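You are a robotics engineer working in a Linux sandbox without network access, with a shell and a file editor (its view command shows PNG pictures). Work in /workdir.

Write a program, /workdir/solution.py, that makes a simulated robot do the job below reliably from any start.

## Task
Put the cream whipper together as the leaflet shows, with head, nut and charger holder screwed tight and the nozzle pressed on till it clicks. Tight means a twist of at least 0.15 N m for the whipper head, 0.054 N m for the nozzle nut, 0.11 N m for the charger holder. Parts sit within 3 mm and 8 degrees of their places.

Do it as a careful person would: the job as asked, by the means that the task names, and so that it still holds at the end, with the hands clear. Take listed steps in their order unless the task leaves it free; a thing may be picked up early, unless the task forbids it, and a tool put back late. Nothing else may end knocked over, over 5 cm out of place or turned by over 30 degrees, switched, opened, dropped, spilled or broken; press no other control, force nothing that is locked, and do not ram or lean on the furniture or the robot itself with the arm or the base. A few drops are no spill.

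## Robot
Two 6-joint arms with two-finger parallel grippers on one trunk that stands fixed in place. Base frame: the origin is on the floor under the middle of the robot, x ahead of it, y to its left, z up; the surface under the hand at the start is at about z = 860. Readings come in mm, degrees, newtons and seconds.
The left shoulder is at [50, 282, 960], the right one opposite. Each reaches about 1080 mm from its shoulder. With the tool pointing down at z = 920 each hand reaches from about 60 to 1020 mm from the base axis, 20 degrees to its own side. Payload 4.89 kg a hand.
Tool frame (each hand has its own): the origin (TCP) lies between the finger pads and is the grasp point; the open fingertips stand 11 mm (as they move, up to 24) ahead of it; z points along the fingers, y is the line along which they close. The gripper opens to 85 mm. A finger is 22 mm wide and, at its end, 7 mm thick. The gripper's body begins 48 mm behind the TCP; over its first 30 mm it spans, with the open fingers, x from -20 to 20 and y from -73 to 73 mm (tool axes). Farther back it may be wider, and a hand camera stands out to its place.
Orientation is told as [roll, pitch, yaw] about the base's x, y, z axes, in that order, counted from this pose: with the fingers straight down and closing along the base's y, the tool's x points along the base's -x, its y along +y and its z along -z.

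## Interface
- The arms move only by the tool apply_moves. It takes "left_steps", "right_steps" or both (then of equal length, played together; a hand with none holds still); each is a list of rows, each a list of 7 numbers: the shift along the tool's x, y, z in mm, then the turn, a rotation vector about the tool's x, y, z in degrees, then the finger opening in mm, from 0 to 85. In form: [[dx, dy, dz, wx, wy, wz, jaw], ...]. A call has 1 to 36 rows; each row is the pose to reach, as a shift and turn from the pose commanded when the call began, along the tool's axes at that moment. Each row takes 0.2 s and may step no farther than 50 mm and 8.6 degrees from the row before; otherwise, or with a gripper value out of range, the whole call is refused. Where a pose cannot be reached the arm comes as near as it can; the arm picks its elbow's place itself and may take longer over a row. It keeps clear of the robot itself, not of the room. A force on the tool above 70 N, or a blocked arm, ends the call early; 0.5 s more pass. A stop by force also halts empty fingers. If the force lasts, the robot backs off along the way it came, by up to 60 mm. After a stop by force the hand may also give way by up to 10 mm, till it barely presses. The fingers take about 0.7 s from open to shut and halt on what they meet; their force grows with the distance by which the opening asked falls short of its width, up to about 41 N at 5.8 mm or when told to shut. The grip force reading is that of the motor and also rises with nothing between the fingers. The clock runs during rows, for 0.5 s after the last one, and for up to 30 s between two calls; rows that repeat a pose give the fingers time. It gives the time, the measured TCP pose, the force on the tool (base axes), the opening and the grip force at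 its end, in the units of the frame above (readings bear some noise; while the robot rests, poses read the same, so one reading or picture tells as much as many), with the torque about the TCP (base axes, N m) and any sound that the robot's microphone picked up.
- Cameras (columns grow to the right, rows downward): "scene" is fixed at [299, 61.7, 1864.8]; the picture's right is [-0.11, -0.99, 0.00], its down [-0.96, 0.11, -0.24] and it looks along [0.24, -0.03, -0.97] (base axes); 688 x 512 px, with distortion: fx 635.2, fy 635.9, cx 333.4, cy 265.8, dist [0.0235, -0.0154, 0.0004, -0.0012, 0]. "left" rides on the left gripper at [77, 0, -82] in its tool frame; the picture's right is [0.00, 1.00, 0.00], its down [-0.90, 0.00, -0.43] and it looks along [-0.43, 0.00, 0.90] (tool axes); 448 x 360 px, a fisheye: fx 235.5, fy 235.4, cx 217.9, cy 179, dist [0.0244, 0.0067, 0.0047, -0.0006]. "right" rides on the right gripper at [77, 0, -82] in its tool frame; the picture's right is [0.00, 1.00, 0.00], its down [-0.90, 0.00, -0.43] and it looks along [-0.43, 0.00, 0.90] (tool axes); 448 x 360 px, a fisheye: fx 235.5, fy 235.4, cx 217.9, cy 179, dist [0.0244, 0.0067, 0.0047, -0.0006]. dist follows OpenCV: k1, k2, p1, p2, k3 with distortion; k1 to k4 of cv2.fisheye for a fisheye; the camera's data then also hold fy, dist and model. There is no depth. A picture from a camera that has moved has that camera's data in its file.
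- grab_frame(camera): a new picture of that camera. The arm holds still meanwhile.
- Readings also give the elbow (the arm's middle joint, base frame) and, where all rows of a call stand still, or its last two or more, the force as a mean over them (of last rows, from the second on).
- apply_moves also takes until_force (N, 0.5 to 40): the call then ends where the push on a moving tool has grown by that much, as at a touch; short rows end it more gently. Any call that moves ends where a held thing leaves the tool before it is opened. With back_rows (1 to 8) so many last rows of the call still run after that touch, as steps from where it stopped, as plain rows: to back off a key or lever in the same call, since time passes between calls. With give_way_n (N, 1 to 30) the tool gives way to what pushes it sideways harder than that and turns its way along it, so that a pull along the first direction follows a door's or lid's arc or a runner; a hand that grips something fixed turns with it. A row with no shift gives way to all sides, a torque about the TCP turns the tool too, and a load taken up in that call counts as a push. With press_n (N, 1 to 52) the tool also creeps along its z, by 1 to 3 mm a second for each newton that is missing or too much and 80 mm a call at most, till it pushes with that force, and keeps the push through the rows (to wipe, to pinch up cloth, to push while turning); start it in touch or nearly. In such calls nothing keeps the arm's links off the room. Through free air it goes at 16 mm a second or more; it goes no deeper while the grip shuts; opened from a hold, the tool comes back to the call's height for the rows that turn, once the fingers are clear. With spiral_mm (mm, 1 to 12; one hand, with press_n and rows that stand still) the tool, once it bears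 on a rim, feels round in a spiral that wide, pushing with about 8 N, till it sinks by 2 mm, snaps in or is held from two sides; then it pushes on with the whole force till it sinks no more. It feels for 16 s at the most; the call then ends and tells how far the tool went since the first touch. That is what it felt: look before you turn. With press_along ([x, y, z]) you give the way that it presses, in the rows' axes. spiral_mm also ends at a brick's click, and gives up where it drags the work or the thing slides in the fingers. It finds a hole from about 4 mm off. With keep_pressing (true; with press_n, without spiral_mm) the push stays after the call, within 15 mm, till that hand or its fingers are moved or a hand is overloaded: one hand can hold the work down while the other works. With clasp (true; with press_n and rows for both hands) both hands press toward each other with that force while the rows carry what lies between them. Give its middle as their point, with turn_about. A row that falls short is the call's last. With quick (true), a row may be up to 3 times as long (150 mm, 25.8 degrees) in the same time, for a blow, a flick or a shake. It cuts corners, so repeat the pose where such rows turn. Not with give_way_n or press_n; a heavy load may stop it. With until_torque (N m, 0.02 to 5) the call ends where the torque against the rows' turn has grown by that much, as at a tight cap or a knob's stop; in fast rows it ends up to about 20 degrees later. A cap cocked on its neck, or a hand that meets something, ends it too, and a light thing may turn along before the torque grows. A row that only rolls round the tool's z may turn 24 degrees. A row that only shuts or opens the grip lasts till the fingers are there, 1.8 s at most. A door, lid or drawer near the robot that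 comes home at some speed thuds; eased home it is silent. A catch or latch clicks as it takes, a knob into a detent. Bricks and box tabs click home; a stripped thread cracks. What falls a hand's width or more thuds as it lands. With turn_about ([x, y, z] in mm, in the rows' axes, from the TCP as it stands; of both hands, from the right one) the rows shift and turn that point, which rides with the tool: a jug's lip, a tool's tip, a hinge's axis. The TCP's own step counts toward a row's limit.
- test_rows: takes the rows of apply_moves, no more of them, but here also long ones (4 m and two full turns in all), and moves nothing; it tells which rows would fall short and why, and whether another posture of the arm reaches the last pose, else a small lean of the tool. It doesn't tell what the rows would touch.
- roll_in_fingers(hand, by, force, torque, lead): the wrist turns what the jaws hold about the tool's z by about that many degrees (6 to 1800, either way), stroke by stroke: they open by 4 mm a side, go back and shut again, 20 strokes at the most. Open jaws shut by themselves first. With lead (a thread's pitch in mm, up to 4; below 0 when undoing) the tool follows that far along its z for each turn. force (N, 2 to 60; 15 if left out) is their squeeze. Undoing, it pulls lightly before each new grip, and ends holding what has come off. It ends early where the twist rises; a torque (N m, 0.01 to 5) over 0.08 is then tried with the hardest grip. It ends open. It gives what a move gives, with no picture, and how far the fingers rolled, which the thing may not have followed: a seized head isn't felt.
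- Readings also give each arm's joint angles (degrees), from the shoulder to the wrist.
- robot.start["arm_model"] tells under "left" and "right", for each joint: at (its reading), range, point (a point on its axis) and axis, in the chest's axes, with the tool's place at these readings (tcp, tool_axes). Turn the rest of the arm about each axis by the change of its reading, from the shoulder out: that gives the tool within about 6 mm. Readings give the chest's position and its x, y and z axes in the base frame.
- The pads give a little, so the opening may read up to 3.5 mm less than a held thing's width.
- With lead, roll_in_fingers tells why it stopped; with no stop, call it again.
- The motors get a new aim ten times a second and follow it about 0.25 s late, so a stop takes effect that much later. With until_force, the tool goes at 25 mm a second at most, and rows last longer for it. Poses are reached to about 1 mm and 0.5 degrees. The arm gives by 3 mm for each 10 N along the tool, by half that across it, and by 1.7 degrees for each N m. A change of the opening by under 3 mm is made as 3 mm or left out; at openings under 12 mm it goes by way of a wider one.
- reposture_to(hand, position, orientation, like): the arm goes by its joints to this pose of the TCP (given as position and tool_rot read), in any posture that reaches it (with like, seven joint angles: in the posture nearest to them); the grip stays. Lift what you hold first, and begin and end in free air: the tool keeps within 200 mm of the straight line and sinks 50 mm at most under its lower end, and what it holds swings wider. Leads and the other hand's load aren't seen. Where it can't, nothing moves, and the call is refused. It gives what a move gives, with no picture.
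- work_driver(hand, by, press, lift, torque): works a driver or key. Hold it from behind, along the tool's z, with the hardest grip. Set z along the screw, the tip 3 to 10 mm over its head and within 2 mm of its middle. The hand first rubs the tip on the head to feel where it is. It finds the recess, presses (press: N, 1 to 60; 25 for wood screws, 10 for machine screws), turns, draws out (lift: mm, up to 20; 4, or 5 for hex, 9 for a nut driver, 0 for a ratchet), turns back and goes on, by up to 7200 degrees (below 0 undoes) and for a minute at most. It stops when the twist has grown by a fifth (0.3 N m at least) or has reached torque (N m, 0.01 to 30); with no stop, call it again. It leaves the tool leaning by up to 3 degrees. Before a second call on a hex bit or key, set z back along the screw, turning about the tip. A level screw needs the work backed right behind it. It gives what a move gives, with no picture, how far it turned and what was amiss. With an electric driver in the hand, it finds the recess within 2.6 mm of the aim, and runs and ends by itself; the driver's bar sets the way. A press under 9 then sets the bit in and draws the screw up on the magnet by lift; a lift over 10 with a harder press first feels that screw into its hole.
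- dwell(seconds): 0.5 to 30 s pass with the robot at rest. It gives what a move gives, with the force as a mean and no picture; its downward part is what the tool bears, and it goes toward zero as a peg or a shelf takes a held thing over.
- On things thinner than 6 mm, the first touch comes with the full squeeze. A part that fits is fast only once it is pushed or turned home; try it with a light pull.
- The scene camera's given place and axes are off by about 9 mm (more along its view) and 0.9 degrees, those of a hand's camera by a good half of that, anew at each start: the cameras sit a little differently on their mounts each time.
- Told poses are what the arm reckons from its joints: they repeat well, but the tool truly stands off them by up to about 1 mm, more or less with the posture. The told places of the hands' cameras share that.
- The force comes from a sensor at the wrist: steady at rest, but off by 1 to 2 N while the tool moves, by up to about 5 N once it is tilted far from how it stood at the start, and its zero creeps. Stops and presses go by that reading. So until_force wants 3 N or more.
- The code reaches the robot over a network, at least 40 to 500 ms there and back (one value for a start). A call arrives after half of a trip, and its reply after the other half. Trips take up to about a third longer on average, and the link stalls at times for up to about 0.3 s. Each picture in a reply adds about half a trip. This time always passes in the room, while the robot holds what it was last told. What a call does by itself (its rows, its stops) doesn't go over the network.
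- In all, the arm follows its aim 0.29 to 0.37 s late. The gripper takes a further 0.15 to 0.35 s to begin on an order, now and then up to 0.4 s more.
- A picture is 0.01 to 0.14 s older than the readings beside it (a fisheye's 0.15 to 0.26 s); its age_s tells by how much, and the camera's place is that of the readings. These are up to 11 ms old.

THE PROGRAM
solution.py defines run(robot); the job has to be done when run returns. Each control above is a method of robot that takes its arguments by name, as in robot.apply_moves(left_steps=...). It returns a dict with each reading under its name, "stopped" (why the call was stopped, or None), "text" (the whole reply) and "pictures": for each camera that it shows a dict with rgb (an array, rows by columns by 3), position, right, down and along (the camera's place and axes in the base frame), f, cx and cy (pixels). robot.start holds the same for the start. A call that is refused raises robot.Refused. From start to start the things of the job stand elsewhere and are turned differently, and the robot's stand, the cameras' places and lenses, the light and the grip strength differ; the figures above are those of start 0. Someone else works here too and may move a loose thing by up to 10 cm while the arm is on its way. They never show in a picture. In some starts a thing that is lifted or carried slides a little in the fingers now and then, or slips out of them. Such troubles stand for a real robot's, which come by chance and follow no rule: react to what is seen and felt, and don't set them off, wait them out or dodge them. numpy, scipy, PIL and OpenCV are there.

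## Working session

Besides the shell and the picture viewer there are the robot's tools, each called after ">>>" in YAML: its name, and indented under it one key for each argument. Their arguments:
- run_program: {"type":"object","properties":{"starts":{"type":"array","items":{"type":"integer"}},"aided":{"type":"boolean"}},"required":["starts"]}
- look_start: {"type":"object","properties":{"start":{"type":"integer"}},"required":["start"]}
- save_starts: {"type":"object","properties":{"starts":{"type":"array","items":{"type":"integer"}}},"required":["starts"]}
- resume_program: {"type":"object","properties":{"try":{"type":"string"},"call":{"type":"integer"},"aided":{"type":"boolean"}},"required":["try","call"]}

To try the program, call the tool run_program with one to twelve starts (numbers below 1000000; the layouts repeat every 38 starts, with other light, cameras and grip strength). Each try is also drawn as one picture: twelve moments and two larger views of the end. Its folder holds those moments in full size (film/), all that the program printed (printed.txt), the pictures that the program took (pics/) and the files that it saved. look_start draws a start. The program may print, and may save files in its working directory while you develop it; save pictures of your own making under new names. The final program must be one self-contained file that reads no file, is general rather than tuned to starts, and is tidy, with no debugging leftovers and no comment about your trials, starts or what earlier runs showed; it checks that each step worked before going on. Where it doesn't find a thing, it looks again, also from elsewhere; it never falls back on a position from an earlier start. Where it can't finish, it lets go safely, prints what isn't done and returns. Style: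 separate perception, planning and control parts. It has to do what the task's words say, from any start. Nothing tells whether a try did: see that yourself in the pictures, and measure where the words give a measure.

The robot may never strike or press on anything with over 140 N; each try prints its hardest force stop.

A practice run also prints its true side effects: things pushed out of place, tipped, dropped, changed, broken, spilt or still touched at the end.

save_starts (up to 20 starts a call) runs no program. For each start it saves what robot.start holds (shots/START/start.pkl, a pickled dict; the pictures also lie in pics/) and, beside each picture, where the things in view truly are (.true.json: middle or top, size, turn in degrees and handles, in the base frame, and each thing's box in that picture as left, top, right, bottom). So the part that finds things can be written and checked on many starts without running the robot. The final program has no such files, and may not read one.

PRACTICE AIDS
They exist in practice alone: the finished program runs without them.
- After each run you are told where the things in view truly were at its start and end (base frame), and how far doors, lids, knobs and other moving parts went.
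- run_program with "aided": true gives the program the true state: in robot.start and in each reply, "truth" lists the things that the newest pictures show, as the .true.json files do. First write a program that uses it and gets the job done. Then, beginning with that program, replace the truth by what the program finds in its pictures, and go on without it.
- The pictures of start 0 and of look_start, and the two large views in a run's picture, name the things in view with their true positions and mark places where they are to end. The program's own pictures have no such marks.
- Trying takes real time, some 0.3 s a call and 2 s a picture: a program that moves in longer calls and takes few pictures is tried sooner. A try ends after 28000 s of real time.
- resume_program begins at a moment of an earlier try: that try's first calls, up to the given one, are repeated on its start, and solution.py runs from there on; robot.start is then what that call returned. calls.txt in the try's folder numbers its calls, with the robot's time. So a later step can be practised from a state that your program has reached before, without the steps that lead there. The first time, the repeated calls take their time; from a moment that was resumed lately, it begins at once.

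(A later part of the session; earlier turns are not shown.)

```bash
cd /workdir && ls && wc -l src/*.py dev/*.py && cat src/a_shapes.py
```

```text
dev
pics
runs
shots
solution.py
src
start0
   383 src/a_shapes.py
   154 src/b_view.py
   239 src/c_find.py
    65 src/d_kin.py
   260 src/e_plan.py
   125 src/f_arm.py
   346 src/g_job.py
    31 dev/ba.py
     5 dev/build.py
    42 dev/collect.py
  1572 dev/core.py
    22 dev/dbg.py
    61 dev/e1.py
    48 dev/edge.py
    40 dev/fit2.py
    43 dev/fit3.py
    60 dev/fitdims.py
    28 dev/gt.py
    48 dev/lib.py
    75 dev/log.py
    14 dev/mont.py
    22 dev/off.py
    16 dev/survey.py
    11 dev/t1.py
    18 dev/t2.py
    14 dev/t3.py
    23 dev/t4.py
    34 dev/vis.py
    42 dev/x.py
  3841 total
"""Puts the cream whipper together: tube, gasket, head, nut, nozzle, charger, holder.

Lengths are in mm, angles in degrees, forces in N, torques in N m.
"""
import itertools
from collections import namedtuple

import cv2
import numpy as np
from scipy.optimize import least_squares
from scipy.spatial.distance import cdist
from scipy.spatial.transform import Rotation


class Setback(Exception):
    """A step did not work out; it may be tried again."""


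class Lost(Setback):
    """A thing is not where it was; the table has to be looked over again."""


# ======================================================================================
# Geometry
# ======================================================================================

X, Y, Z = np.eye(3)
TOOL_DOWN = np.diag([-1.0, 1.0, -1.0])


def unit(v):
    v = np.asarray(v, float)
    return v / (np.linalg.norm(v, axis=-1, keepdims=True) + 1e-12)


def turn(vector):
    """Rotation matrix of a rotation vector in degrees."""
    return cv2.Rodrigues(np.radians(np.asarray(vector, float)))[0]


def turn_vector(matrix):
    return Rotation.from_matrix(matrix).as_rotvec(degrees=True)


def heading(angle):
    return np.array([np.cos(np.radians(angle)), np.sin(np.radians(angle)), 0.0])


def bearing(v):
    return float(np.degrees(np.arctan2(v[1], v[0])))


def wrap(angle, period=360.0):
    return (angle + period / 2) % period - period / 2


def flat_distance(a, b):
    return float(np.hypot(a[0] - b[0], a[1] - b[1]))


class Pose:
    """A rigid placement: position p and axes R (as columns)."""

    def __init__(self, p=(0, 0, 0), R=np.eye(3)):
        self.p, self.R = np.array(p, float), np.array(R, float)

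    def __matmul__(self, other):
        return Pose(self.p + self.R @ other.p, self.R @ other.R)

    def inverse(self):
        return Pose(-self.R.T @ self.p, self.R.T)

    def to_world(self, points):
        return np.asarray(points, float) @ self.R.T + self.p

    def to_local(self, points):
        return (np.asarray(points, float) - self.p) @ self.R

    def shifted(self, step):
        return Pose(self.p + step, self.R)

    def at_height(self, z):
        return Pose([self.p[0], self.p[1], z], self.R)

    def turned(self, vector, pivot):
        R = turn(vector)
        return Pose(pivot + R @ (self.p - pivot), R @ self.R)

    @property
    def axis(self):
        return self.R[:, 2]

    @property
    def yaw(self):
        return bearing(self.R[:, 0])


def upright(p, yaw=0.0):
    return Pose(p, turn(Z * yaw))


def along(p, axis):
    """Pose at p whose z is the given axis."""
    z = unit(axis)
    y = unit(np.cross(z, Z if abs(z[2]) < 0.9 else X))
    return Pose(p, np.column_stack([np.cross(y, z), y, z]))


def tool_pose(p, yaw=0.0, lean=0.0):
    """Fingers down, camera looking toward yaw; lean swings the fingers that way too."""
    return Pose(p, turn(Z * yaw) @ turn(-Y * lean) @ TOOL_DOWN)


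# ======================================================================================
# The parts, as solids of revolution
# ======================================================================================

class Lathe:
    """Outline (radius, height[, shows as a line]) run anticlockwise, spun about its z."""

    CELL, SKIN = 0.2, 2

    def __init__(self, outline, place=Pose()):
        self.outline, self.place = outline, place
        self.corners = np.array([c[:2] for c in outline], float)
        self.lined = np.array([len(c) > 2 for c in outline])
        self.sides = np.roll(self.corners, -1, axis=0) - self.corners
        self.normals = unit(self.sides[:, ::-1] * [1, -1])
        self.radius, self.top = self.corners.max(axis=0)
        mask = np.zeros((int(self.top / self.CELL) + 4, int(self.radius / self.CELL) + 4), np.uint8)
        cv2.fillPoly(mask, [np.round(self.corners / self.CELL + [0, 1]).astype(np.int32)], 1)
        self.solid = cv2.erode(mask, np.ones((2 * self.SKIN + 1,) * 2, np.uint8)) > 0

    def skin(self, gap=4.0):
        """Points spread over the surface."""
        rings = [corner + side * share for corner, side in zip(self.corners, self.sides)
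                 for share in np.arange(0, 1, gap / (np.linalg.norm(side) + 1e-6))]
        return self.place.to_world([r * heading(angle) + Z * z for r, z in rings
                                    for angle in np.linspace(0, 360, int(2 * np.pi * r / gap) + 2)[1:]])

    def blocks(self, points, eye):
        """Which of the points this solid hides from the eye (all in its own frame)."""
        middle = Z * self.top / 2
        reach = np.hypot(self.radius, self.top / 2)
        way = unit(eye - points)
        nearest = ((middle - points) * way).sum(axis=1)
        miss = np.linalg.norm(points + way * nearest[:, None] - middle, axis=1)
        near = (miss < reach) & (nearest > -reach)
        hidden = np.zeros(len(points), bool)
        if near.any():
            steps = np.maximum(nearest[near] - reach, 0.7)[:, None] + reach * 2 * np.linspace(0, 1, 48) ** 1.6
            q = points[near, None] + way[near, None] * steps[..., None]
            row = np.clip(q[..., 2] / self.CELL + 1.5, 0, self.solid.shape[0] - 1).astype(int)
            col = np.minimum(np.hypot(q[..., 0], q[..., 1]) / self.CELL + 0.5, self.solid.shape[1] - 1)
            hidden[near] = self.solid[row, col.astype(int)].any(axis=1)
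        return hidden

    def edges(self, eye, gap):
        """Points and tangents of the contour and of the lined rims, as seen from the eye."""
        points, tangents = [], []
        off, toward = np.hypot(eye[0], eye[1]) + 1e-6, np.arctan2(eye[1], eye[0])
        for i, (r, z) in enumerate(self.corners):
            if r <= 0:
                continue
            count = max(10, int(2 * np.pi * r / gap))
            a = toward + (np.arange(count) + 0.5) * 2 * np.pi / count
            sight = np.column_stack([off * np.cos(a - toward) - r, np.full(count, eye[2] - z)])
            before, after = sight @ self.normals[i - 1] > 0, sight @ self.normals[i] > 0
            a = a[(before | after) if self.lined[i] else (before != after)]
            points.append(np.column_stack([r * np.cos(a), r * np.sin(a), np.full(len(a), z)]))
            tangents.append(np.column_stack([-np.sin(a), np.cos(a), 0 * a]))
            dr, dz = self.sides[i]
            cosine = (r + dr / dz * (eye[2] - z)) / off if dz > 0.9 else 1.0
            if abs(cosine) < 1:
                count = max(1, int(round(np.hypot(dr, dz) / gap)))
                share = (np.arange(count)[:, None] + 0.5) / count
                for a in toward + np.arccos(cosine) * np.array([1, -1]):
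                    out = np.array([np.cos(a), np.sin(a), 0.0])
                    points.append(out * r + Z * z + share * (out * dr + Z * dz))
                    tangents.append(np.tile(unit(out * dr + Z * dz), (count, 1)))
        return np.vstack(points), np.vstack(tangents)


class Shape:
    """A part: lathes in one frame, with its foot at the origin and z up as it is fitted.

    Its face (colour, inner and outer radius, lowest and highest z) is where its colour shows.
    """

    def __init__(self, name, face, lathes, lines=()):
        self.name, self.lathes, self.lines = name, lathes, lines
        self.radius, self.height = lathes[0].radius, lathes[0].top
        self.skin = np.vstack([lathe.skin() for lathe in lathes])
        self.colour, inner, outer, low, high = face
        k = np.arange(40) + 0.5
        r = np.sqrt(inner ** 2 + (outer ** 2 - inner ** 2) * k / 40)
        self.face = np.column_stack([r * np.cos(2.4 * k), r * np.sin(2.4 * k), low + (high - low) * (0.755 * k % 1)])

    def hides(self, points, eye):
        hidden = np.zeros(len(points), bool)
        for lathe in self.lathes:
            hidden |= lathe.blocks(lathe.place.to_local(points), lathe.place.to_local(eye))
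        return hidden

    def edges(self, eye, gap):
        found = [(lathe.place, *lathe.edges(lathe.place.to_local(eye), gap)) for lathe in self.lathes]
        for start, end in self.lines:
            steps = np.arange(2 * gap, np.linalg.norm(end - start), 4 * gap)
            found.append((along(start, end - start), np.outer(steps, Z), np.tile(Z, (len(steps), 1))))
        points = np.vstack([place.to_world(p) for place, p, _ in found])
        tangents = np.vstack([t @ place.R.T for place, _, t in found])
        seen = ~self.hides(points, eye)
        return points[seen], tangents[seen]


def rod(start, end, radius):
    span = np.subtract(end, start)
    length = np.linalg.norm(span)
    return Lathe([(0, 0), (radius, 0), (radius, length), (0, length)], along(start, span))


LINE = True
HEAD_DECK = 30.0
INLET = np.array([14.0, 0.0, HEAD_DECK])
STEM = np.array([-16.0, 0.0, HEAD_DECK])
LEVER = [(0, 14.2, 29.2), (0, 20.2, 39.5), (0, 33.4, 38.7), (0, 42.4, 13.4)]

BOTTLE = Shape("bottle", ("black", 0, 14, 135, 135), [Lathe(
    [(0, 0), (31, 0), (31, 107), (21, 120), (21.9, 122), (21.9, 135, LINE), (15.8, 135, LINE), (15.8, 3), (0, 3)])])
MOUTH = Shape("mouth", ("black", 0, 14, 0, 0), [Lathe([(15.8, 0), (21.9, 0), (21.9, 0.2), (15.8, 0.2)])])
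TUBE = Shape("tube", ("white", 15, 20, 44, 44), [Lathe(
    [(11.3, 0, LINE), (14.2, 0), (14.2, 42.3), (21.6, 42.3), (21.6, 43.5, LINE), (14.2, 43.5), (14.2, 52, LINE),
     (11.3, 52, LINE)])])
GASKET = Shape("gasket", ("red", 17.5, 20.5, 3, 3), [Lathe([(15.9, 0), (21.8, 0), (21.8, 3.9), (15.9, 3.9)])])
HEAD = Shape("head", ("steel", 0, 26, HEAD_DECK, HEAD_DECK), [
    Lathe([(24, 0), (28.8, 0), (28.8, 28.6), (27.9, 30.2, LINE), (0, 30.2), (0, 22), (24, 22)]),
    Lathe([(5.9, 0), (10.4, 0), (10.4, 10.4, LINE), (5.9, 10.4, LINE)], Pose(INLET)),
    Lathe([(0, 0), (3.3, 0), (3.3, 12.4), (0, 12.4)], Pose(STEM)),
    *[rod(a, b, 3.1) for a, b in zip(LEVER, LEVER[1:])]])
NUT = Shape("nut", ("steel", 0, 6, 2, 15), [Lathe(
    [(4.2, 0, LINE), (9.2, 0, LINE), (9.2, 15.5, LINE), (3.4, 15.5), (3.4, 24.5, LINE), (0, 24.5), (0, 13), (4.2, 13)])])
NOZZLE = Shape("nozzle", ("white", 0, 6, 2, 29), [Lathe(
    [(4.8, 0, LINE), (8, 0), (8, 11.2, LINE), (8.6, 13.2), (8.6, 24), (7.2, 29.4), (3.8, 37.5), (0, 37.5), (0, 12),
     (4.8, 12)])])
CHARGER = Shape("charger", ("gold", 0, 7, 20, 58), [Lathe(
    [(0, 0), (3.9, 0), (3.9, 11), (8.7, 20.5), (8.7, 55.5), (7.5, 60.7), (4.4, 63.8), (0, 65.3)])])
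HOLDER = Shape("holder", ("black", 0, 12, 3, 71), [Lathe(
    [(10.6, 0, LINE), (14.1, 0, LINE), (14.1, 28), (14.7, 29), (14.7, 66.6, LINE), (10, 73.8, LINE), (0, 73.8),
     (0, 70), (10.6, 70)])])

PARTS = {shape.name: shape for shape in (BOTTLE, HEAD, TUBE, GASKET, HOLDER, CHARGER, NOZZLE, NUT)}
ROLLING = ("nut", "nozzle", "charger", "holder")

# Where a part belongs: its foot in the frame of another part; how far above that it first
# bears on the other, and how far above it the two begin to overlap.
Seat = namedtuple("Seat", "base foot touch entry")
SEATS = {"tube": Seat("bottle", Z * 93, 0, 42),
         "gasket": Seat("bottle", Z * 136.6, 0, 9),
         "head": Seat("bottle", Z * 125, 8.5, 20),
         "nut": Seat("head", STEM, 7.5, 12.4),
         "nozzle": Seat("head", STEM + Z * 16, 7, 8.5),
         "charger": Seat("head", INLET, 0, 10.4),
         "holder": Seat("head", INLET, 5.7, 65.3)}
COVERED_BY = {"head": ("tube", "gasket"), "nozzle": ("nut",), "holder": ("charger",)}

# How a standing part is taken: the fingertips' height over its foot, the width in the jaws,
# their opening before and after, and how far off its axis they close.
Grip = namedtuple("Grip", "height width opening off_centre", defaults=[0])
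GRIPS = {"tube": Grip(45, 28.3, 42),
         "gasket": Grip(0.7, 9.4, 20, 16.8),
         "head": Grip(8, 58, 72),
         "nut": Grip(7.5, 18.3, 29),
         "nozzle": Grip(14, 16.3, 29),
         "charger": Grip(38, 17.7, 29),
         "holder": Grip(57, 28, 40)}

# How a part is screwed: pitch, the push while it runs down, the twist that tells it is snug,
# the push and the twist that make it tight, the fingertips' least height over its seat,
# and the lift that clears its neighbours when the hand turns back.
Thread = namedtuple("Thread", "pitch press snug bear tight lowest lift")
THREADS = {"head": Thread(3, 12, 0.12, 15, 0.22, 8, 42),
           "nut": Thread(1, 5, 0.07, 10, 0.10, 11.5, 6),
           "holder": Thread(2, 10, 0.12, 14, 0.17, 57, 3)}

TABLE_TOP, BOARD_TOP = 860.0, 872.0
BOARD_HALF = np.array([135.0, 440.0])
BOARD_CORNERS = np.array([[1, 1, 0], [-1, 1, 0], [-1, -1, 0], [1, -1, 0]]) * [*BOARD_HALF, 0]
POST_AT, RING_AT = np.array([-50.0, 220.0, 0.0]), np.array([38.0, -130.0, 0.0])
POST = Shape("post", ("wood", 0, 18, 18, 18), [Lathe([(0, 0), (19, 0), (19, 18), (0, 18)])])
RING = Shape("ring", ("wood", 5, 12, 12, 12), [Lathe([(4.5, 0), (13, 0), (13, 12, LINE), (4.5, 12, LINE)])])
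BOARD = Shape("board", ("wood", 0, 100, 0, 0), [Lathe(RING.lathes[0].outline, Pose(RING_AT))],
              list(zip(BOARD_CORNERS, np.roll(BOARD_CORNERS, 1, axis=0))))


class Thing:
    """A part and where it is."""

    def __init__(self, shape, pose):
        self.shape, self.pose = shape, pose

    @property
    def middle(self):
        return self.pose.p + self.pose.axis * self.shape.height / 2

    @property
    def standing(self):
        return self.pose.axis[2] > 0.9

    def hides(self, points, eye):
        return self.shape.hides(self.pose.to_local(points), self.pose.to_local(eye))

    def shifted(self, step):
        return Thing(self.shape, self.pose.shifted(step))

    def seen_from(self, frame):
        return Thing(self.shape, frame.inverse() @ self.pose)

    def carried_by(self, frame):
        return Thing(self.shape, frame @ self.pose)

    @property
    def skin(self):
        return self.pose.to_world(self.shape.skin)


def lying(shape, p, azimuth):
    """A part on its side on the floor point p, with its top toward the azimuth."""
    axis = heading(azimuth)
    return Thing(shape, along(p + Z * shape.radius - axis * shape.height / 2, axis))


def backdrop():
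    """Points, in the board's frame, on the leaflet and on a fence before the other things on the table."""
    run, rise = np.arange(-500, 501, 12.0), np.arange(0, 265, 12.0)
    leaflet = [(138 + 0.7 * z, y, z) for y in run if abs(y) < 225 for z in rise]
    behind = [(150 + max(0, k - 84), y, min(k, 84)) for y in run if abs(y) > 210 for k in rise]
    beside = [(x, side * (480 + max(0, k - 84)), min(k, 84)) for x in run if abs(x) < 170 for k in rise[:14]
              for side in (1, -1)]
    return np.array(leaflet + behind + beside)


class Scene:
    """What is known of the table: the board, where each part is, and which parts are fitted."""

    def __init__(self, board):
        self.board, self.parts, self.fitted = board, {}, ["bottle"]
        trunk = [(120, y, z) for y in range(-480, 481, 20) for z in range(860, 1001, 20)]
        self.surroundings = np.vstack([board.to_world(backdrop()), trunk])

    @property
    def fixtures(self):
        return [Thing(POST, self.board @ Pose(POST_AT)), Thing(RING, self.board @ Pose(RING_AT))]

    @property
    def landmark(self):
        """The part by which the whipper is best located at this stage."""
        return next(self.parts[name] for name in ("head", "tube", "bottle") if name in self.fitted)

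    @property
    def top(self):
        return max([BOARD_TOP + BOTTLE.height] + [thing.skin[:, 2].max() for thing in self.parts.values()])

    def others(self, *names):
        return [thing for thing in [*self.parts.values(), *self.fixtures] if thing.shape.name not in names]

    def obstacles(self, *names):
        return np.vstack([self.surroundings] + [thing.skin for thing in self.others(*names)])

    def floors(self, p):
        """The heights at which a thing near this point may rest."""
        outside = (np.abs(self.board.to_local(p)[:2]) - BOARD_HALF).max()
        return [BOARD_TOP] * int(outside < 12) + [TABLE_TOP] * int(outside > -4)

    def home(self, name):
        """A part as it stands when it is fitted."""
        return Thing(PARTS[name], self.parts[SEATS[name].base].pose @ Pose(SEATS[name].foot))

    def move_whipper(self, landmark):
        """Takes all fitted parts along to where the landmark is now seen."""
        old = self.landmark.pose
        motion = upright([*landmark.pose.p[:2], old.p[2]], landmark.pose.yaw) @ old.inverse()
        for name in self.fitted:
            self.parts[name] = self.parts[name].carried_by(motion)
```

```bash
cd /workdir && cat src/b_view.py src/c_find.py
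```

```text
# ======================================================================================
# Perception
# ======================================================================================

def fingertip(opening):
    """How far the fingertips stand ahead of the TCP at this opening."""
    return 24.0 - 57.15 + np.sqrt(57.15 ** 2 - (opening / 2 - 6.0) ** 2)


def finger_boxes(opening):
    """Lowest and highest corners, in the tool's frame, of boxes round the pads and their links."""
    half, tip = opening / 2, fingertip(opening)
    pad = [(-11.5, half - 0.5, tip - 42), (11.5, half + 8, tip + 0.5)]
    link = [(-20, min(half, 12), -60), (20, half + 30, tip - 37)]
    return np.sort(np.array([pad, link, np.multiply(pad, [1, -1, 1]), np.multiply(link, [1, -1, 1])]), axis=1)


class View:
    """One picture with its camera model; mount corrects the told place of the camera."""

    def __init__(self, picture, mount, tool, opening):
        self.rgb, self.tool, self.fingers = picture["rgb"], tool, finger_boxes(opening)
        u, _, v = np.linalg.svd(np.column_stack([picture["right"], picture["down"], picture["along"]]))
        self.told = Pose(picture["position"], u @ v)
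        self.focal = np.array([picture["f"], picture["fy"]])
        self.centre = np.array([picture["cx"], picture["cy"]])
        self.dist = np.array(picture["dist"], float)
        self.size = np.array(self.rgb.shape[1::-1])
        self.set_mount(mount)
        red, green, blue = cv2.split(cv2.GaussianBlur(self.rgb.astype(np.float32), (0, 0), 0.6))
        self.tones = cv2.merge([(red + green + blue) / 3, 1.3 * (red - blue), 1.3 * (red - 2 * green + blue) / 2])
        self.edge_field, self.colours = edge_field(self.tones), colour_maps(self.rgb)

    def set_mount(self, mount):
        self.camera = self.told @ Pose(mount[:3], turn(mount[3:]))

    def project(self, points):
        q, k = self.camera.to_local(points), self.dist
        off = np.hypot(q[..., 0], q[..., 1]) + 1e-9
        angle = np.arctan2(off, q[..., 2])
        bent = angle * np.polyval([k[3], k[2], k[1], k[0], 1], np.minimum(angle, 1.4) ** 2)
        return q[..., :2] * (bent / off)[..., None] * self.focal + self.centre

    def pixel_size(self, point):
        return float(np.linalg.norm(point - self.camera.p) / self.focal[0])

    def in_picture(self, pixels):
        return np.all((pixels > 4) & (pixels < self.size - 5), axis=-1)

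    def behind_hand(self, points):
        """Which points the camera's own gripper hides."""
        eye = self.tool.to_local(self.camera.p)
        way = self.tool.to_local(points) - eye + 1e-9
        ends = (self.fingers - eye)[:, :, None] / way
        enter, leave = ends.min(axis=1).max(axis=2), ends.max(axis=1).min(axis=2)
        return ((enter < leave) & (enter < 1) & (leave > 0)).any(axis=0)

    def sees(self, points, others=()):
        seen = self.in_picture(self.project(points)) & ~self.behind_hand(points)
        for other in others:
            seen &= ~other.hides(points, self.camera.p)
        return seen

    def free_pixels(self, others):
        """1 where neither the gripper nor one of the other things covers the picture."""
        free = np.ones(self.rgb.shape[:2], np.float32)
        corners = [self.tool.to_world(np.stack(np.meshgrid(*box.T), axis=-1).reshape(-1, 3)) for box in self.fingers]
        for points in corners + [other.skin for other in others]:
            cv2.fillConvexPoly(free, cv2.convexHull(np.round(self.project(points)).astype(np.int32)), 0)
        return cv2.erode(free, np.ones((5, 5), np.uint8))

    def outline(self, thing, others=(), gap=2.5):
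        """Visible edge points of a thing: base frame, pixels, and normals in the picture."""
        pose = thing.pose
        points, tangents = thing.shape.edges(pose.to_local(self.camera.p), gap * self.pixel_size(thing.middle))
        points, tangents = pose.to_world(points), tangents @ pose.R.T
        seen = self.sees(points, others)
        points, pixels = points[seen], self.project(points[seen])
        way = unit(self.project(points + 0.1 * tangents[seen]) - pixels)
        return points, pixels, way[:, ::-1] * [-1, 1]

    def nearest_edges(self, pixels, normals, span):
        """Distance along each normal to the best edge within the span, and its strength (0 to 1)."""
        offsets = np.arange(-span - 0.75, span + 0.76, 0.25)
        line = pixels[:, None] + normals[:, None] * offsets[None, :, None]
        sideways = (normals[:, ::-1] * [-1, 1])[:, None]
        tones = sum(cv2.remap(self.tones, (line + k * sideways).astype(np.float32), None, cv2.INTER_CUBIC,
                              borderMode=cv2.BORDER_REPLICATE) for k in (-1, 0, 1)) / 3
        slope = np.linalg.norm(tones[:, 4:] - tones[:, :-4], axis=2)
        left, middle, right, offsets = slope[:, :-2], slope[:, 1:-1], slope[:, 2:], offsets[3:-3]
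        merit = np.minimum(middle, 25) * np.exp(-0.7 * (offsets / span) ** 2) * (middle >= left) * (middle > right)
        best = np.arange(len(pixels)), merit.argmax(axis=1)
        fine = (left[best] - right[best]) / np.minimum(left[best] - 2 * middle[best] + right[best], -1e-6) / 8
        strength = np.clip((middle[best] - 2.5) / 12, 0, 1) * (merit[best] > 0)
        return (offsets[best[1]] + np.clip(fine, -0.2, 0.2)), strength


def slide(direction, doubt):
    """A freedom of a fit: a shift along a direction, with the doubt about its first guess."""
    return np.concatenate([direction, np.zeros(3)]), doubt


def swing(axis, doubt):
    return np.concatenate([np.zeros(3), axis]), doubt


MOUNT_DOUBT = np.array([5.0, 5.0, 7.0, 0.5, 0.5, 0.5])


def refine(views, things, freedoms, others=(), spans=(4, 3, 2, 1.5, 1.5), mount=None):
    """Draws the things' outlines onto the edges in the views; given a mount, fits that as well.

    Returns the things, the share of each outline that lies on edges, and the mount.
    """
    twists = np.array([twist for twist, _ in freedoms])
    count, doubts = len(twists), np.tile([doubt for _, doubt in freedoms], len(things)).astype(float)
    values, shared = np.zeros(len(doubts)), []
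    if mount is not None:
        shared = list(len(values) + np.arange(6))
        doubts, values = np.concatenate([doubts, MOUNT_DOUBT]), np.concatenate([values, mount])
    stiffness = np.diag(1.0 / doubts ** 2)

    def placed(i, x):
        move = x[i * count:(i + 1) * count] @ twists
        return Thing(things[i].shape, things[i].pose.turned(move[3:], things[i].middle).shifted(move[:3]))

    def aim(view, x):
        if shared:
            view.set_mount(x[shared])

    for span in spans:
        normal_matrix, gradient, tally = stiffness.copy(), -stiffness @ values, np.zeros((2, len(things)))
        for i, view in itertools.product(range(len(things)), views):
            aim(view, values)
            thing, free = placed(i, values), list(range(i * count, (i + 1) * count)) + shared
            points, pixels, normals = view.outline(thing, [o for o in others if o.shape is not thing.shape])
            if len(points) < 6:
                continue
            offsets, strength = view.nearest_edges(pixels, normals, span)
            tally[:, i] += np.sum(strength * np.exp(-0.5 * (offsets / 0.7) ** 2)), len(points)
            weights, local, columns = strength / (1 + (offsets / (0.3 * span)) ** 2), thing.pose.to_local(points), []
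            for nudge in 0.01 * np.eye(len(values))[free]:
                aim(view, values + nudge)
                moved = view.project(placed(i, values + nudge).pose.to_world(local))
                columns.append(((moved - pixels) * normals).sum(axis=1) / 0.01)
            jacobian = np.column_stack(columns)
            normal_matrix[np.ix_(free, free)] += jacobian.T @ (jacobian * weights[:, None])
            gradient[free] += jacobian.T @ (weights * offsets)
        values = values + np.linalg.solve(normal_matrix, gradient)
    for view in views:
        aim(view, values)
    return [placed(i, values) for i in range(len(things))], tally[0] / (tally[1] + 1), values[shared]



SEEN = 0.3


def ramp(values, low, high):
    return np.clip((values - low) / (high - low), 0, 1)


def colour_maps(rgb):
    """For each colour, how much each pixel looks like it and unlike the wood, from 0 to 1."""
    red, green, blue = cv2.split(np.log(cv2.GaussianBlur(rgb.astype(np.float32), (0, 0), 0.8) + 12))
    warm, lime, light = red - blue, 2 * green - red - blue, (red + green + blue) / 3
    wood = (warm > 0.12) & (lime > 0) & (light > np.median(light)) | (light == light.max())
    pale = 1 - warm / max(np.median(warm[wood]), 0.12)
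    lime, light = lime - np.median(lime[wood]), light - np.median(light[wood])
    return {"red": ramp(-lime, 0.15, 0.45),
            "gold": ramp(lime, 0.06, 0.22),
            "black": ramp(pale, -0.3, 0.3) * ramp(-light, 0.4, 0.9),
            "white": ramp(pale, 0.1, 0.85) * ramp(light, -0.5, 0.0) * ramp(-lime, -0.02, 0.07),
            "steel": ramp(pale, 0.0, 0.7) * ramp(light, -1.2, -0.6) * ramp(-lime, -0.02, 0.07)}


def edge_field(tones):
    """Each pixel's edge direction as a doubled angle, about 1 long where the edge is clear."""
    dx, dy = (cv2.Sobel(tones, cv2.CV_32F, *order, scale=1 / 8) for order in ((1, 0), (0, 1)))
    xx, yy, xy = (dx * dx).sum(axis=2), (dy * dy).sum(axis=2), (dx * dy).sum(axis=2)
    return cv2.merge([xx - yy, 2 * xy]) / (xx + yy + 36)[..., None]


def sample(image, pixels):
    return cv2.remap(image, pixels.astype(np.float32), None, cv2.INTER_LINEAR, borderMode=cv2.BORDER_REPLICATE)


def halo(pixels, width=3.0, count=32):
    """Pixels round the hull of the given ones, and for each the nearest given one."""
    hull = cv2.convexHull(pixels.astype(np.float32))[:, 0]
    hull = np.vstack([hull, hull[:1]])
    run = np.concatenate([[0], np.cumsum(np.linalg.norm(np.diff(hull, axis=0), axis=1))])
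    ring = np.column_stack([np.interp(np.linspace(0, run[-1], count, endpoint=False), run, c) for c in hull.T])
    out = unit(np.roll(ring, -1, axis=0) - np.roll(ring, 1, axis=0))[:, ::-1] * [1, -1]
    return ring + width * out, np.linalg.norm(ring[:, None] - pixels, axis=2).argmin(axis=1)


def evidence(view, thing, shifts, others):
    """How well the thing, moved by each shift, agrees with the view, and how much the view counts."""
    points, pixels, normals = view.outline(thing, others)
    face = thing.pose.to_world(thing.shape.face)
    face = face[view.sees(face, others)]
    if len(points) < 10 or len(face) < 12:
        return 0.0, 0.0

    def moved(points, pixels):
        rates = np.stack([view.project(points + axis) - view.project(points) for axis in (X, Y, Z)])
        return pixels + np.tensordot(shifts, rates, 1)

    doubled = np.column_stack([normals[:, 0] ** 2 - normals[:, 1] ** 2, 2 * normals[:, 0] * normals[:, 1]])
    lines = (sample(view.edge_field, moved(points, pixels)) * doubled).sum(axis=2).mean(axis=1)
    weight = (len(face) / len(thing.shape.face)) ** 2 / view.pixel_size(thing.middle) ** 2
    if thing.shape.colour == "wood":
        return lines, weight
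    colour, (around, nearest) = view.colours[thing.shape.colour], halo(pixels)
    inside = sample(colour, moved(face, view.project(face))).mean(axis=1)
    outside = sample(colour, moved(points[nearest], around)).mean(axis=1)
    return 0.65 * lines + 0.35 * (inside - outside) / (1.2 - outside), weight


def match(views, things, reach, others=(), plane=(X, Y)):
    """Slides each guess over a plane; returns (score, thing) for each, the best first."""
    step = max(0.7, 1.4 * min(view.pixel_size(things[0].middle) for view in views))
    ticks = step * np.arange(-np.ceil(reach / step), np.ceil(reach / step) + 1)
    shifts = np.array(list(itertools.product(ticks, repeat=len(plane)))) @ np.array(plane)
    results = []
    for thing in things:
        found = [evidence(view, thing, shifts, others) for view in views]
        scores = sum(score * weight for score, weight in found) / (sum(weight for _, weight in found) + 0.1)
        results.append((float(np.max(scores)), thing.shifted(shifts[np.argmax(scores)])))
    return sorted(results, key=lambda result: -result[0])


def spots(views, guesses, grid, others, count):
    """(score, place) where on a level grid the colour of a part, guessed at the origin, shows best."""
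    cell = np.linalg.norm(grid[0, 1] - grid[0, 0])
    face = np.vstack([guess.pose.to_world(guess.shape.face) for guess in guesses])
    points, total, weights = grid + Z * face[:, 2].mean(), 0.0, 0.0
    for view in views:
        pixels = view.project(points)
        weight = sample(view.free_pixels(others), pixels) * view.in_picture(pixels)
        weight *= (view.focal[0] / np.linalg.norm(points - view.camera.p, axis=2)) ** 2
        total += weight * np.log(sample(view.colours[guesses[0].shape.colour], pixels) + 0.1)
        weights += weight
    shown = np.exp((total + 0.05 * np.log(0.1)) / (weights + 0.05)).astype(np.float32) - 0.1
    radii = np.hypot(face[:, 0], face[:, 1]) / cell
    size = 2 * int(max(radii.max(), guesses[0].shape.radius / cell)) + 5
    offsets = np.mgrid[-size:size + 1, -size:size + 1]
    rings = np.hypot(*offsets)
    kernel = (np.exp(-(rings[..., None] - radii) ** 2) / (radii + 1)).sum(axis=2)
    strokes = [(np.abs(np.tensordot(heading(angle)[:2], offsets, 1)) < 0.6) & (rings < 0.7 * size)
               for angle in range(0, 180, 15)]
    ground = np.max([cv2.morphologyEx(shown, cv2.MORPH_OPEN, stroke.astype(np.uint8)) for stroke in strokes], axis=0)
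    score = cv2.filter2D((shown - ground) / (1.2 - ground), -1, kernel / kernel.sum())
    peaks = (score == cv2.dilate(score, np.ones((size // 2,) * 2, np.uint8))) & (score > 0.02)
    return sorted(zip(score[peaks], grid[peaks]), key=lambda spot: -spot[0])[:count]


def level_grid(frame, half, step=2.5):
    a, b = (np.arange(-h, h + 1, step) for h in half)
    return frame.to_world(np.stack(np.meshgrid(a, b, [0.0]), axis=-1)[:, :, 0])


def find_board(views):
    """The board's pose, told by the gasket on its post and by the board's edges, or None."""
    grid = level_grid(Pose([520, 0, BOARD_TOP + POST.height]), (320, 560))
    results = [(0.9, None)]
    for view in views:
        for _, spot in spots([view], [Thing(GASKET, Pose())], grid, (), 3):
            score, gasket = match([view], [Thing(GASKET, Pose(spot))], 8)[0]
            if score > SEEN:
                boards = [Thing(BOARD, upright(gasket.pose.at_height(BOARD_TOP).p, yaw) @ Pose(-POST_AT))
                          for yaw in np.arange(-30, 30.1, 0.75)]
                lines, board = match(views, boards, 8)[0]
                results.append((score + 2 * lines, board.pose))
    return best_of(results)[1]


def attitudes(shape):
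    """Lists of guesses at the origin, one list for each way in which the part can rest."""
    standing = [Thing(shape, upright([0, 0, 0], yaw)) for yaw in range(0, 360, 15 if shape is HEAD else 360)]
    if shape is GASKET:
        return [standing, [standing[0].shifted(Z * POST.height)]]
    if shape.name in ROLLING:
        return [standing, [lying(shape, np.zeros(3), azimuth) for azimuth in range(0, 360, 12)]]
    return [standing]


def polish(views, thing, others):
    """(score, thing) of the best fit of a thing that is known to within about 2 mm."""
    freedoms = [slide(X, 4), slide(Y, 4), slide(Z, 0.3)]
    if thing.shape is HEAD or not thing.standing:
        freedoms.append(swing(Z, 8))
    (fit,), _, _ = refine(views, [thing], freedoms, others, spans=(3, 2, 1.5, 1.5))
    return match(views, [fit], 0, others)[0][0], Thing(thing.shape, fit.pose.at_height(thing.pose.p[2]))


def best_of(results):
    return max(results, key=lambda result: result[0], default=(0.0, None))


def track(views, thing, others, reach):
    """(score, thing) for a thing that may have shifted a little since it was last seen."""
    angles = (-16, -8, 0, 8, 16) if thing.shape is HEAD or not thing.standing else (0,)
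    guesses = [Thing(thing.shape, thing.pose.turned(Z * angle, thing.middle)) for angle in angles]
    return polish(views, match(views, guesses, reach, others)[0][1], others)


def recognise(views, guesses, spot, floors, others):
    """(score, thing) for the best of the guesses, set down near a spot on one of the floors."""
    placed = [guess.shifted([*spot[:2], floor]) for guess in guesses for floor in floors]
    ranked = match(views, placed, max(9, 0.3 * guesses[0].shape.height * (not guesses[0].standing)), others)
    turned_round = [result for result in ranked if result[1].pose.axis @ ranked[0][1].pose.axis < -0.9]
    return best_of(polish(views, thing, others) for _, thing in ranked[:2] + turned_round[:1])


def search(views, shape, scene, others, height=None):
    """(score, thing) of the best place for a part anywhere on and round the board, or at that height."""
    grid = level_grid((scene.board @ Pose([-20, 0, 0])).at_height(height or BOARD_TOP), (155, 420))
    results = []
    for guesses in attitudes(shape):
        found = spots(views, guesses, grid, others, 4)
        for shown, spot in found:
            if shown > 0.3 * found[0][0]:
                score, thing = recognise(views, guesses, spot, [height] if height else scene.floors(spot), others)
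                results.append((score + 0.3 * shown, thing))
    return best_of(results)


def find_whipper(views, scene):
    """(score, thing) for the part that marks the whipper, wherever that now stands."""
    landmark = scene.landmark
    on_top = [scene.parts[name] for name in scene.fitted[scene.fitted.index(landmark.shape.name) + 1:]]
    near = track(views, landmark, on_top, 6)
    if near[0] > SEEN + 0.15:
        return near
    _, far = search(views, landmark.shape, scene, [], landmark.pose.p[2])
    return near if far is None else best_of([near, polish(views, far, [])])


def gauge(views, thing, others, rise):
    """(score, thing) for a part near its seat that may sit too high, off centre or askew."""
    guesses = [thing.shifted(Z * height) for height in np.arange(0, rise, 1.5)]
    freedoms = [slide(X, 3), slide(Y, 3), slide(Z, 3), swing(X, 2), swing(Y, 2)]
    fits = [refine(views, [guess], freedoms + [swing(Z, 8)] * (thing.shape is HEAD), others)[0][0]
            for _, guess in match(views, guesses, 3, others)[:2]]
    return match(views, fits, 0, others)[0]


def check_hold(views, load):
    """(score, load) for the held part as the views show it, in the tool's frame."""
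    results = []
    for view in views:
        held, (tool_x, tool_y, tool_z) = load.carried_by(view.tool), view.tool.R.T
        guesses = [Thing(held.shape, held.pose.turned(tool_y * angle, view.tool.p + tool_z * 16))
                   for angle in range(-20, 21, 5)]
        _, guess = match([view], guesses, 12, plane=(tool_z,))[0]
        (fit,), _, _ = refine([view], [guess], [slide(tool_x, 1), slide(tool_z, 3), swing(tool_y, 3)])
        results.append((match([view], [fit], 0)[0][0], fit.seen_from(view.tool)))
    return best_of(results)


def calibrate(views, bottle):
    """Finds how a hand's camera truly sits from views of the bottle's mouth all round.

    Returns that mount, the bottle, and the share of the mouth's outline that lies on edges.
    """
    mouth = Thing(MOUTH, bottle.pose.shifted(Z * BOTTLE.height))
    fits = [[match([view], [mouth.shifted(unit(view.camera.p - mouth.middle) * nearer)], 26)[0] for view in views]
            for nearer in range(-24, 25, 4)]
    best = max(fits, key=lambda fit: sum(score for score, _ in fit))
    seen = [view.camera.to_local(thing.pose.p) for view, (_, thing) in zip(views, best)]

    def misses(values):
        for view in views:
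            view.set_mount(values[:6])
        true = mouth.pose.p + [*values[6:], 0]
        return np.concatenate([view.camera.to_local(true) - point for view, point in zip(views, seen)]
                              + [values[:6] / MOUNT_DOUBT / 2])

    values = least_squares(misses, np.zeros(8), loss="soft_l1").x
    (mouth,), (share,), mount = refine(views, [mouth.shifted([*values[6:], 0])], [slide(X, 5), slide(Y, 5)],
                                       spans=(3, 2, 2, 1.5, 1.5), mount=values[:6])
    return mount, Thing(BOTTLE, mouth.pose.at_height(BOARD_TOP)), share


def adjust_mount(views, mount, scene):
    """Refines a mount, its lean above all, on the round parts that show sharp edges."""
    things = [Thing(MOUTH, scene.parts["bottle"].pose.shifted(Z * BOTTLE.height))]
    things += [scene.parts[name] for name in ("gasket", "tube") if name in scene.parts]
    others = [scene.parts[name] for name in ("head", "holder", "charger") if name in scene.parts]
    return refine(views, things, [slide(X, 5), slide(Y, 5)], others, mount=mount)[2]
```

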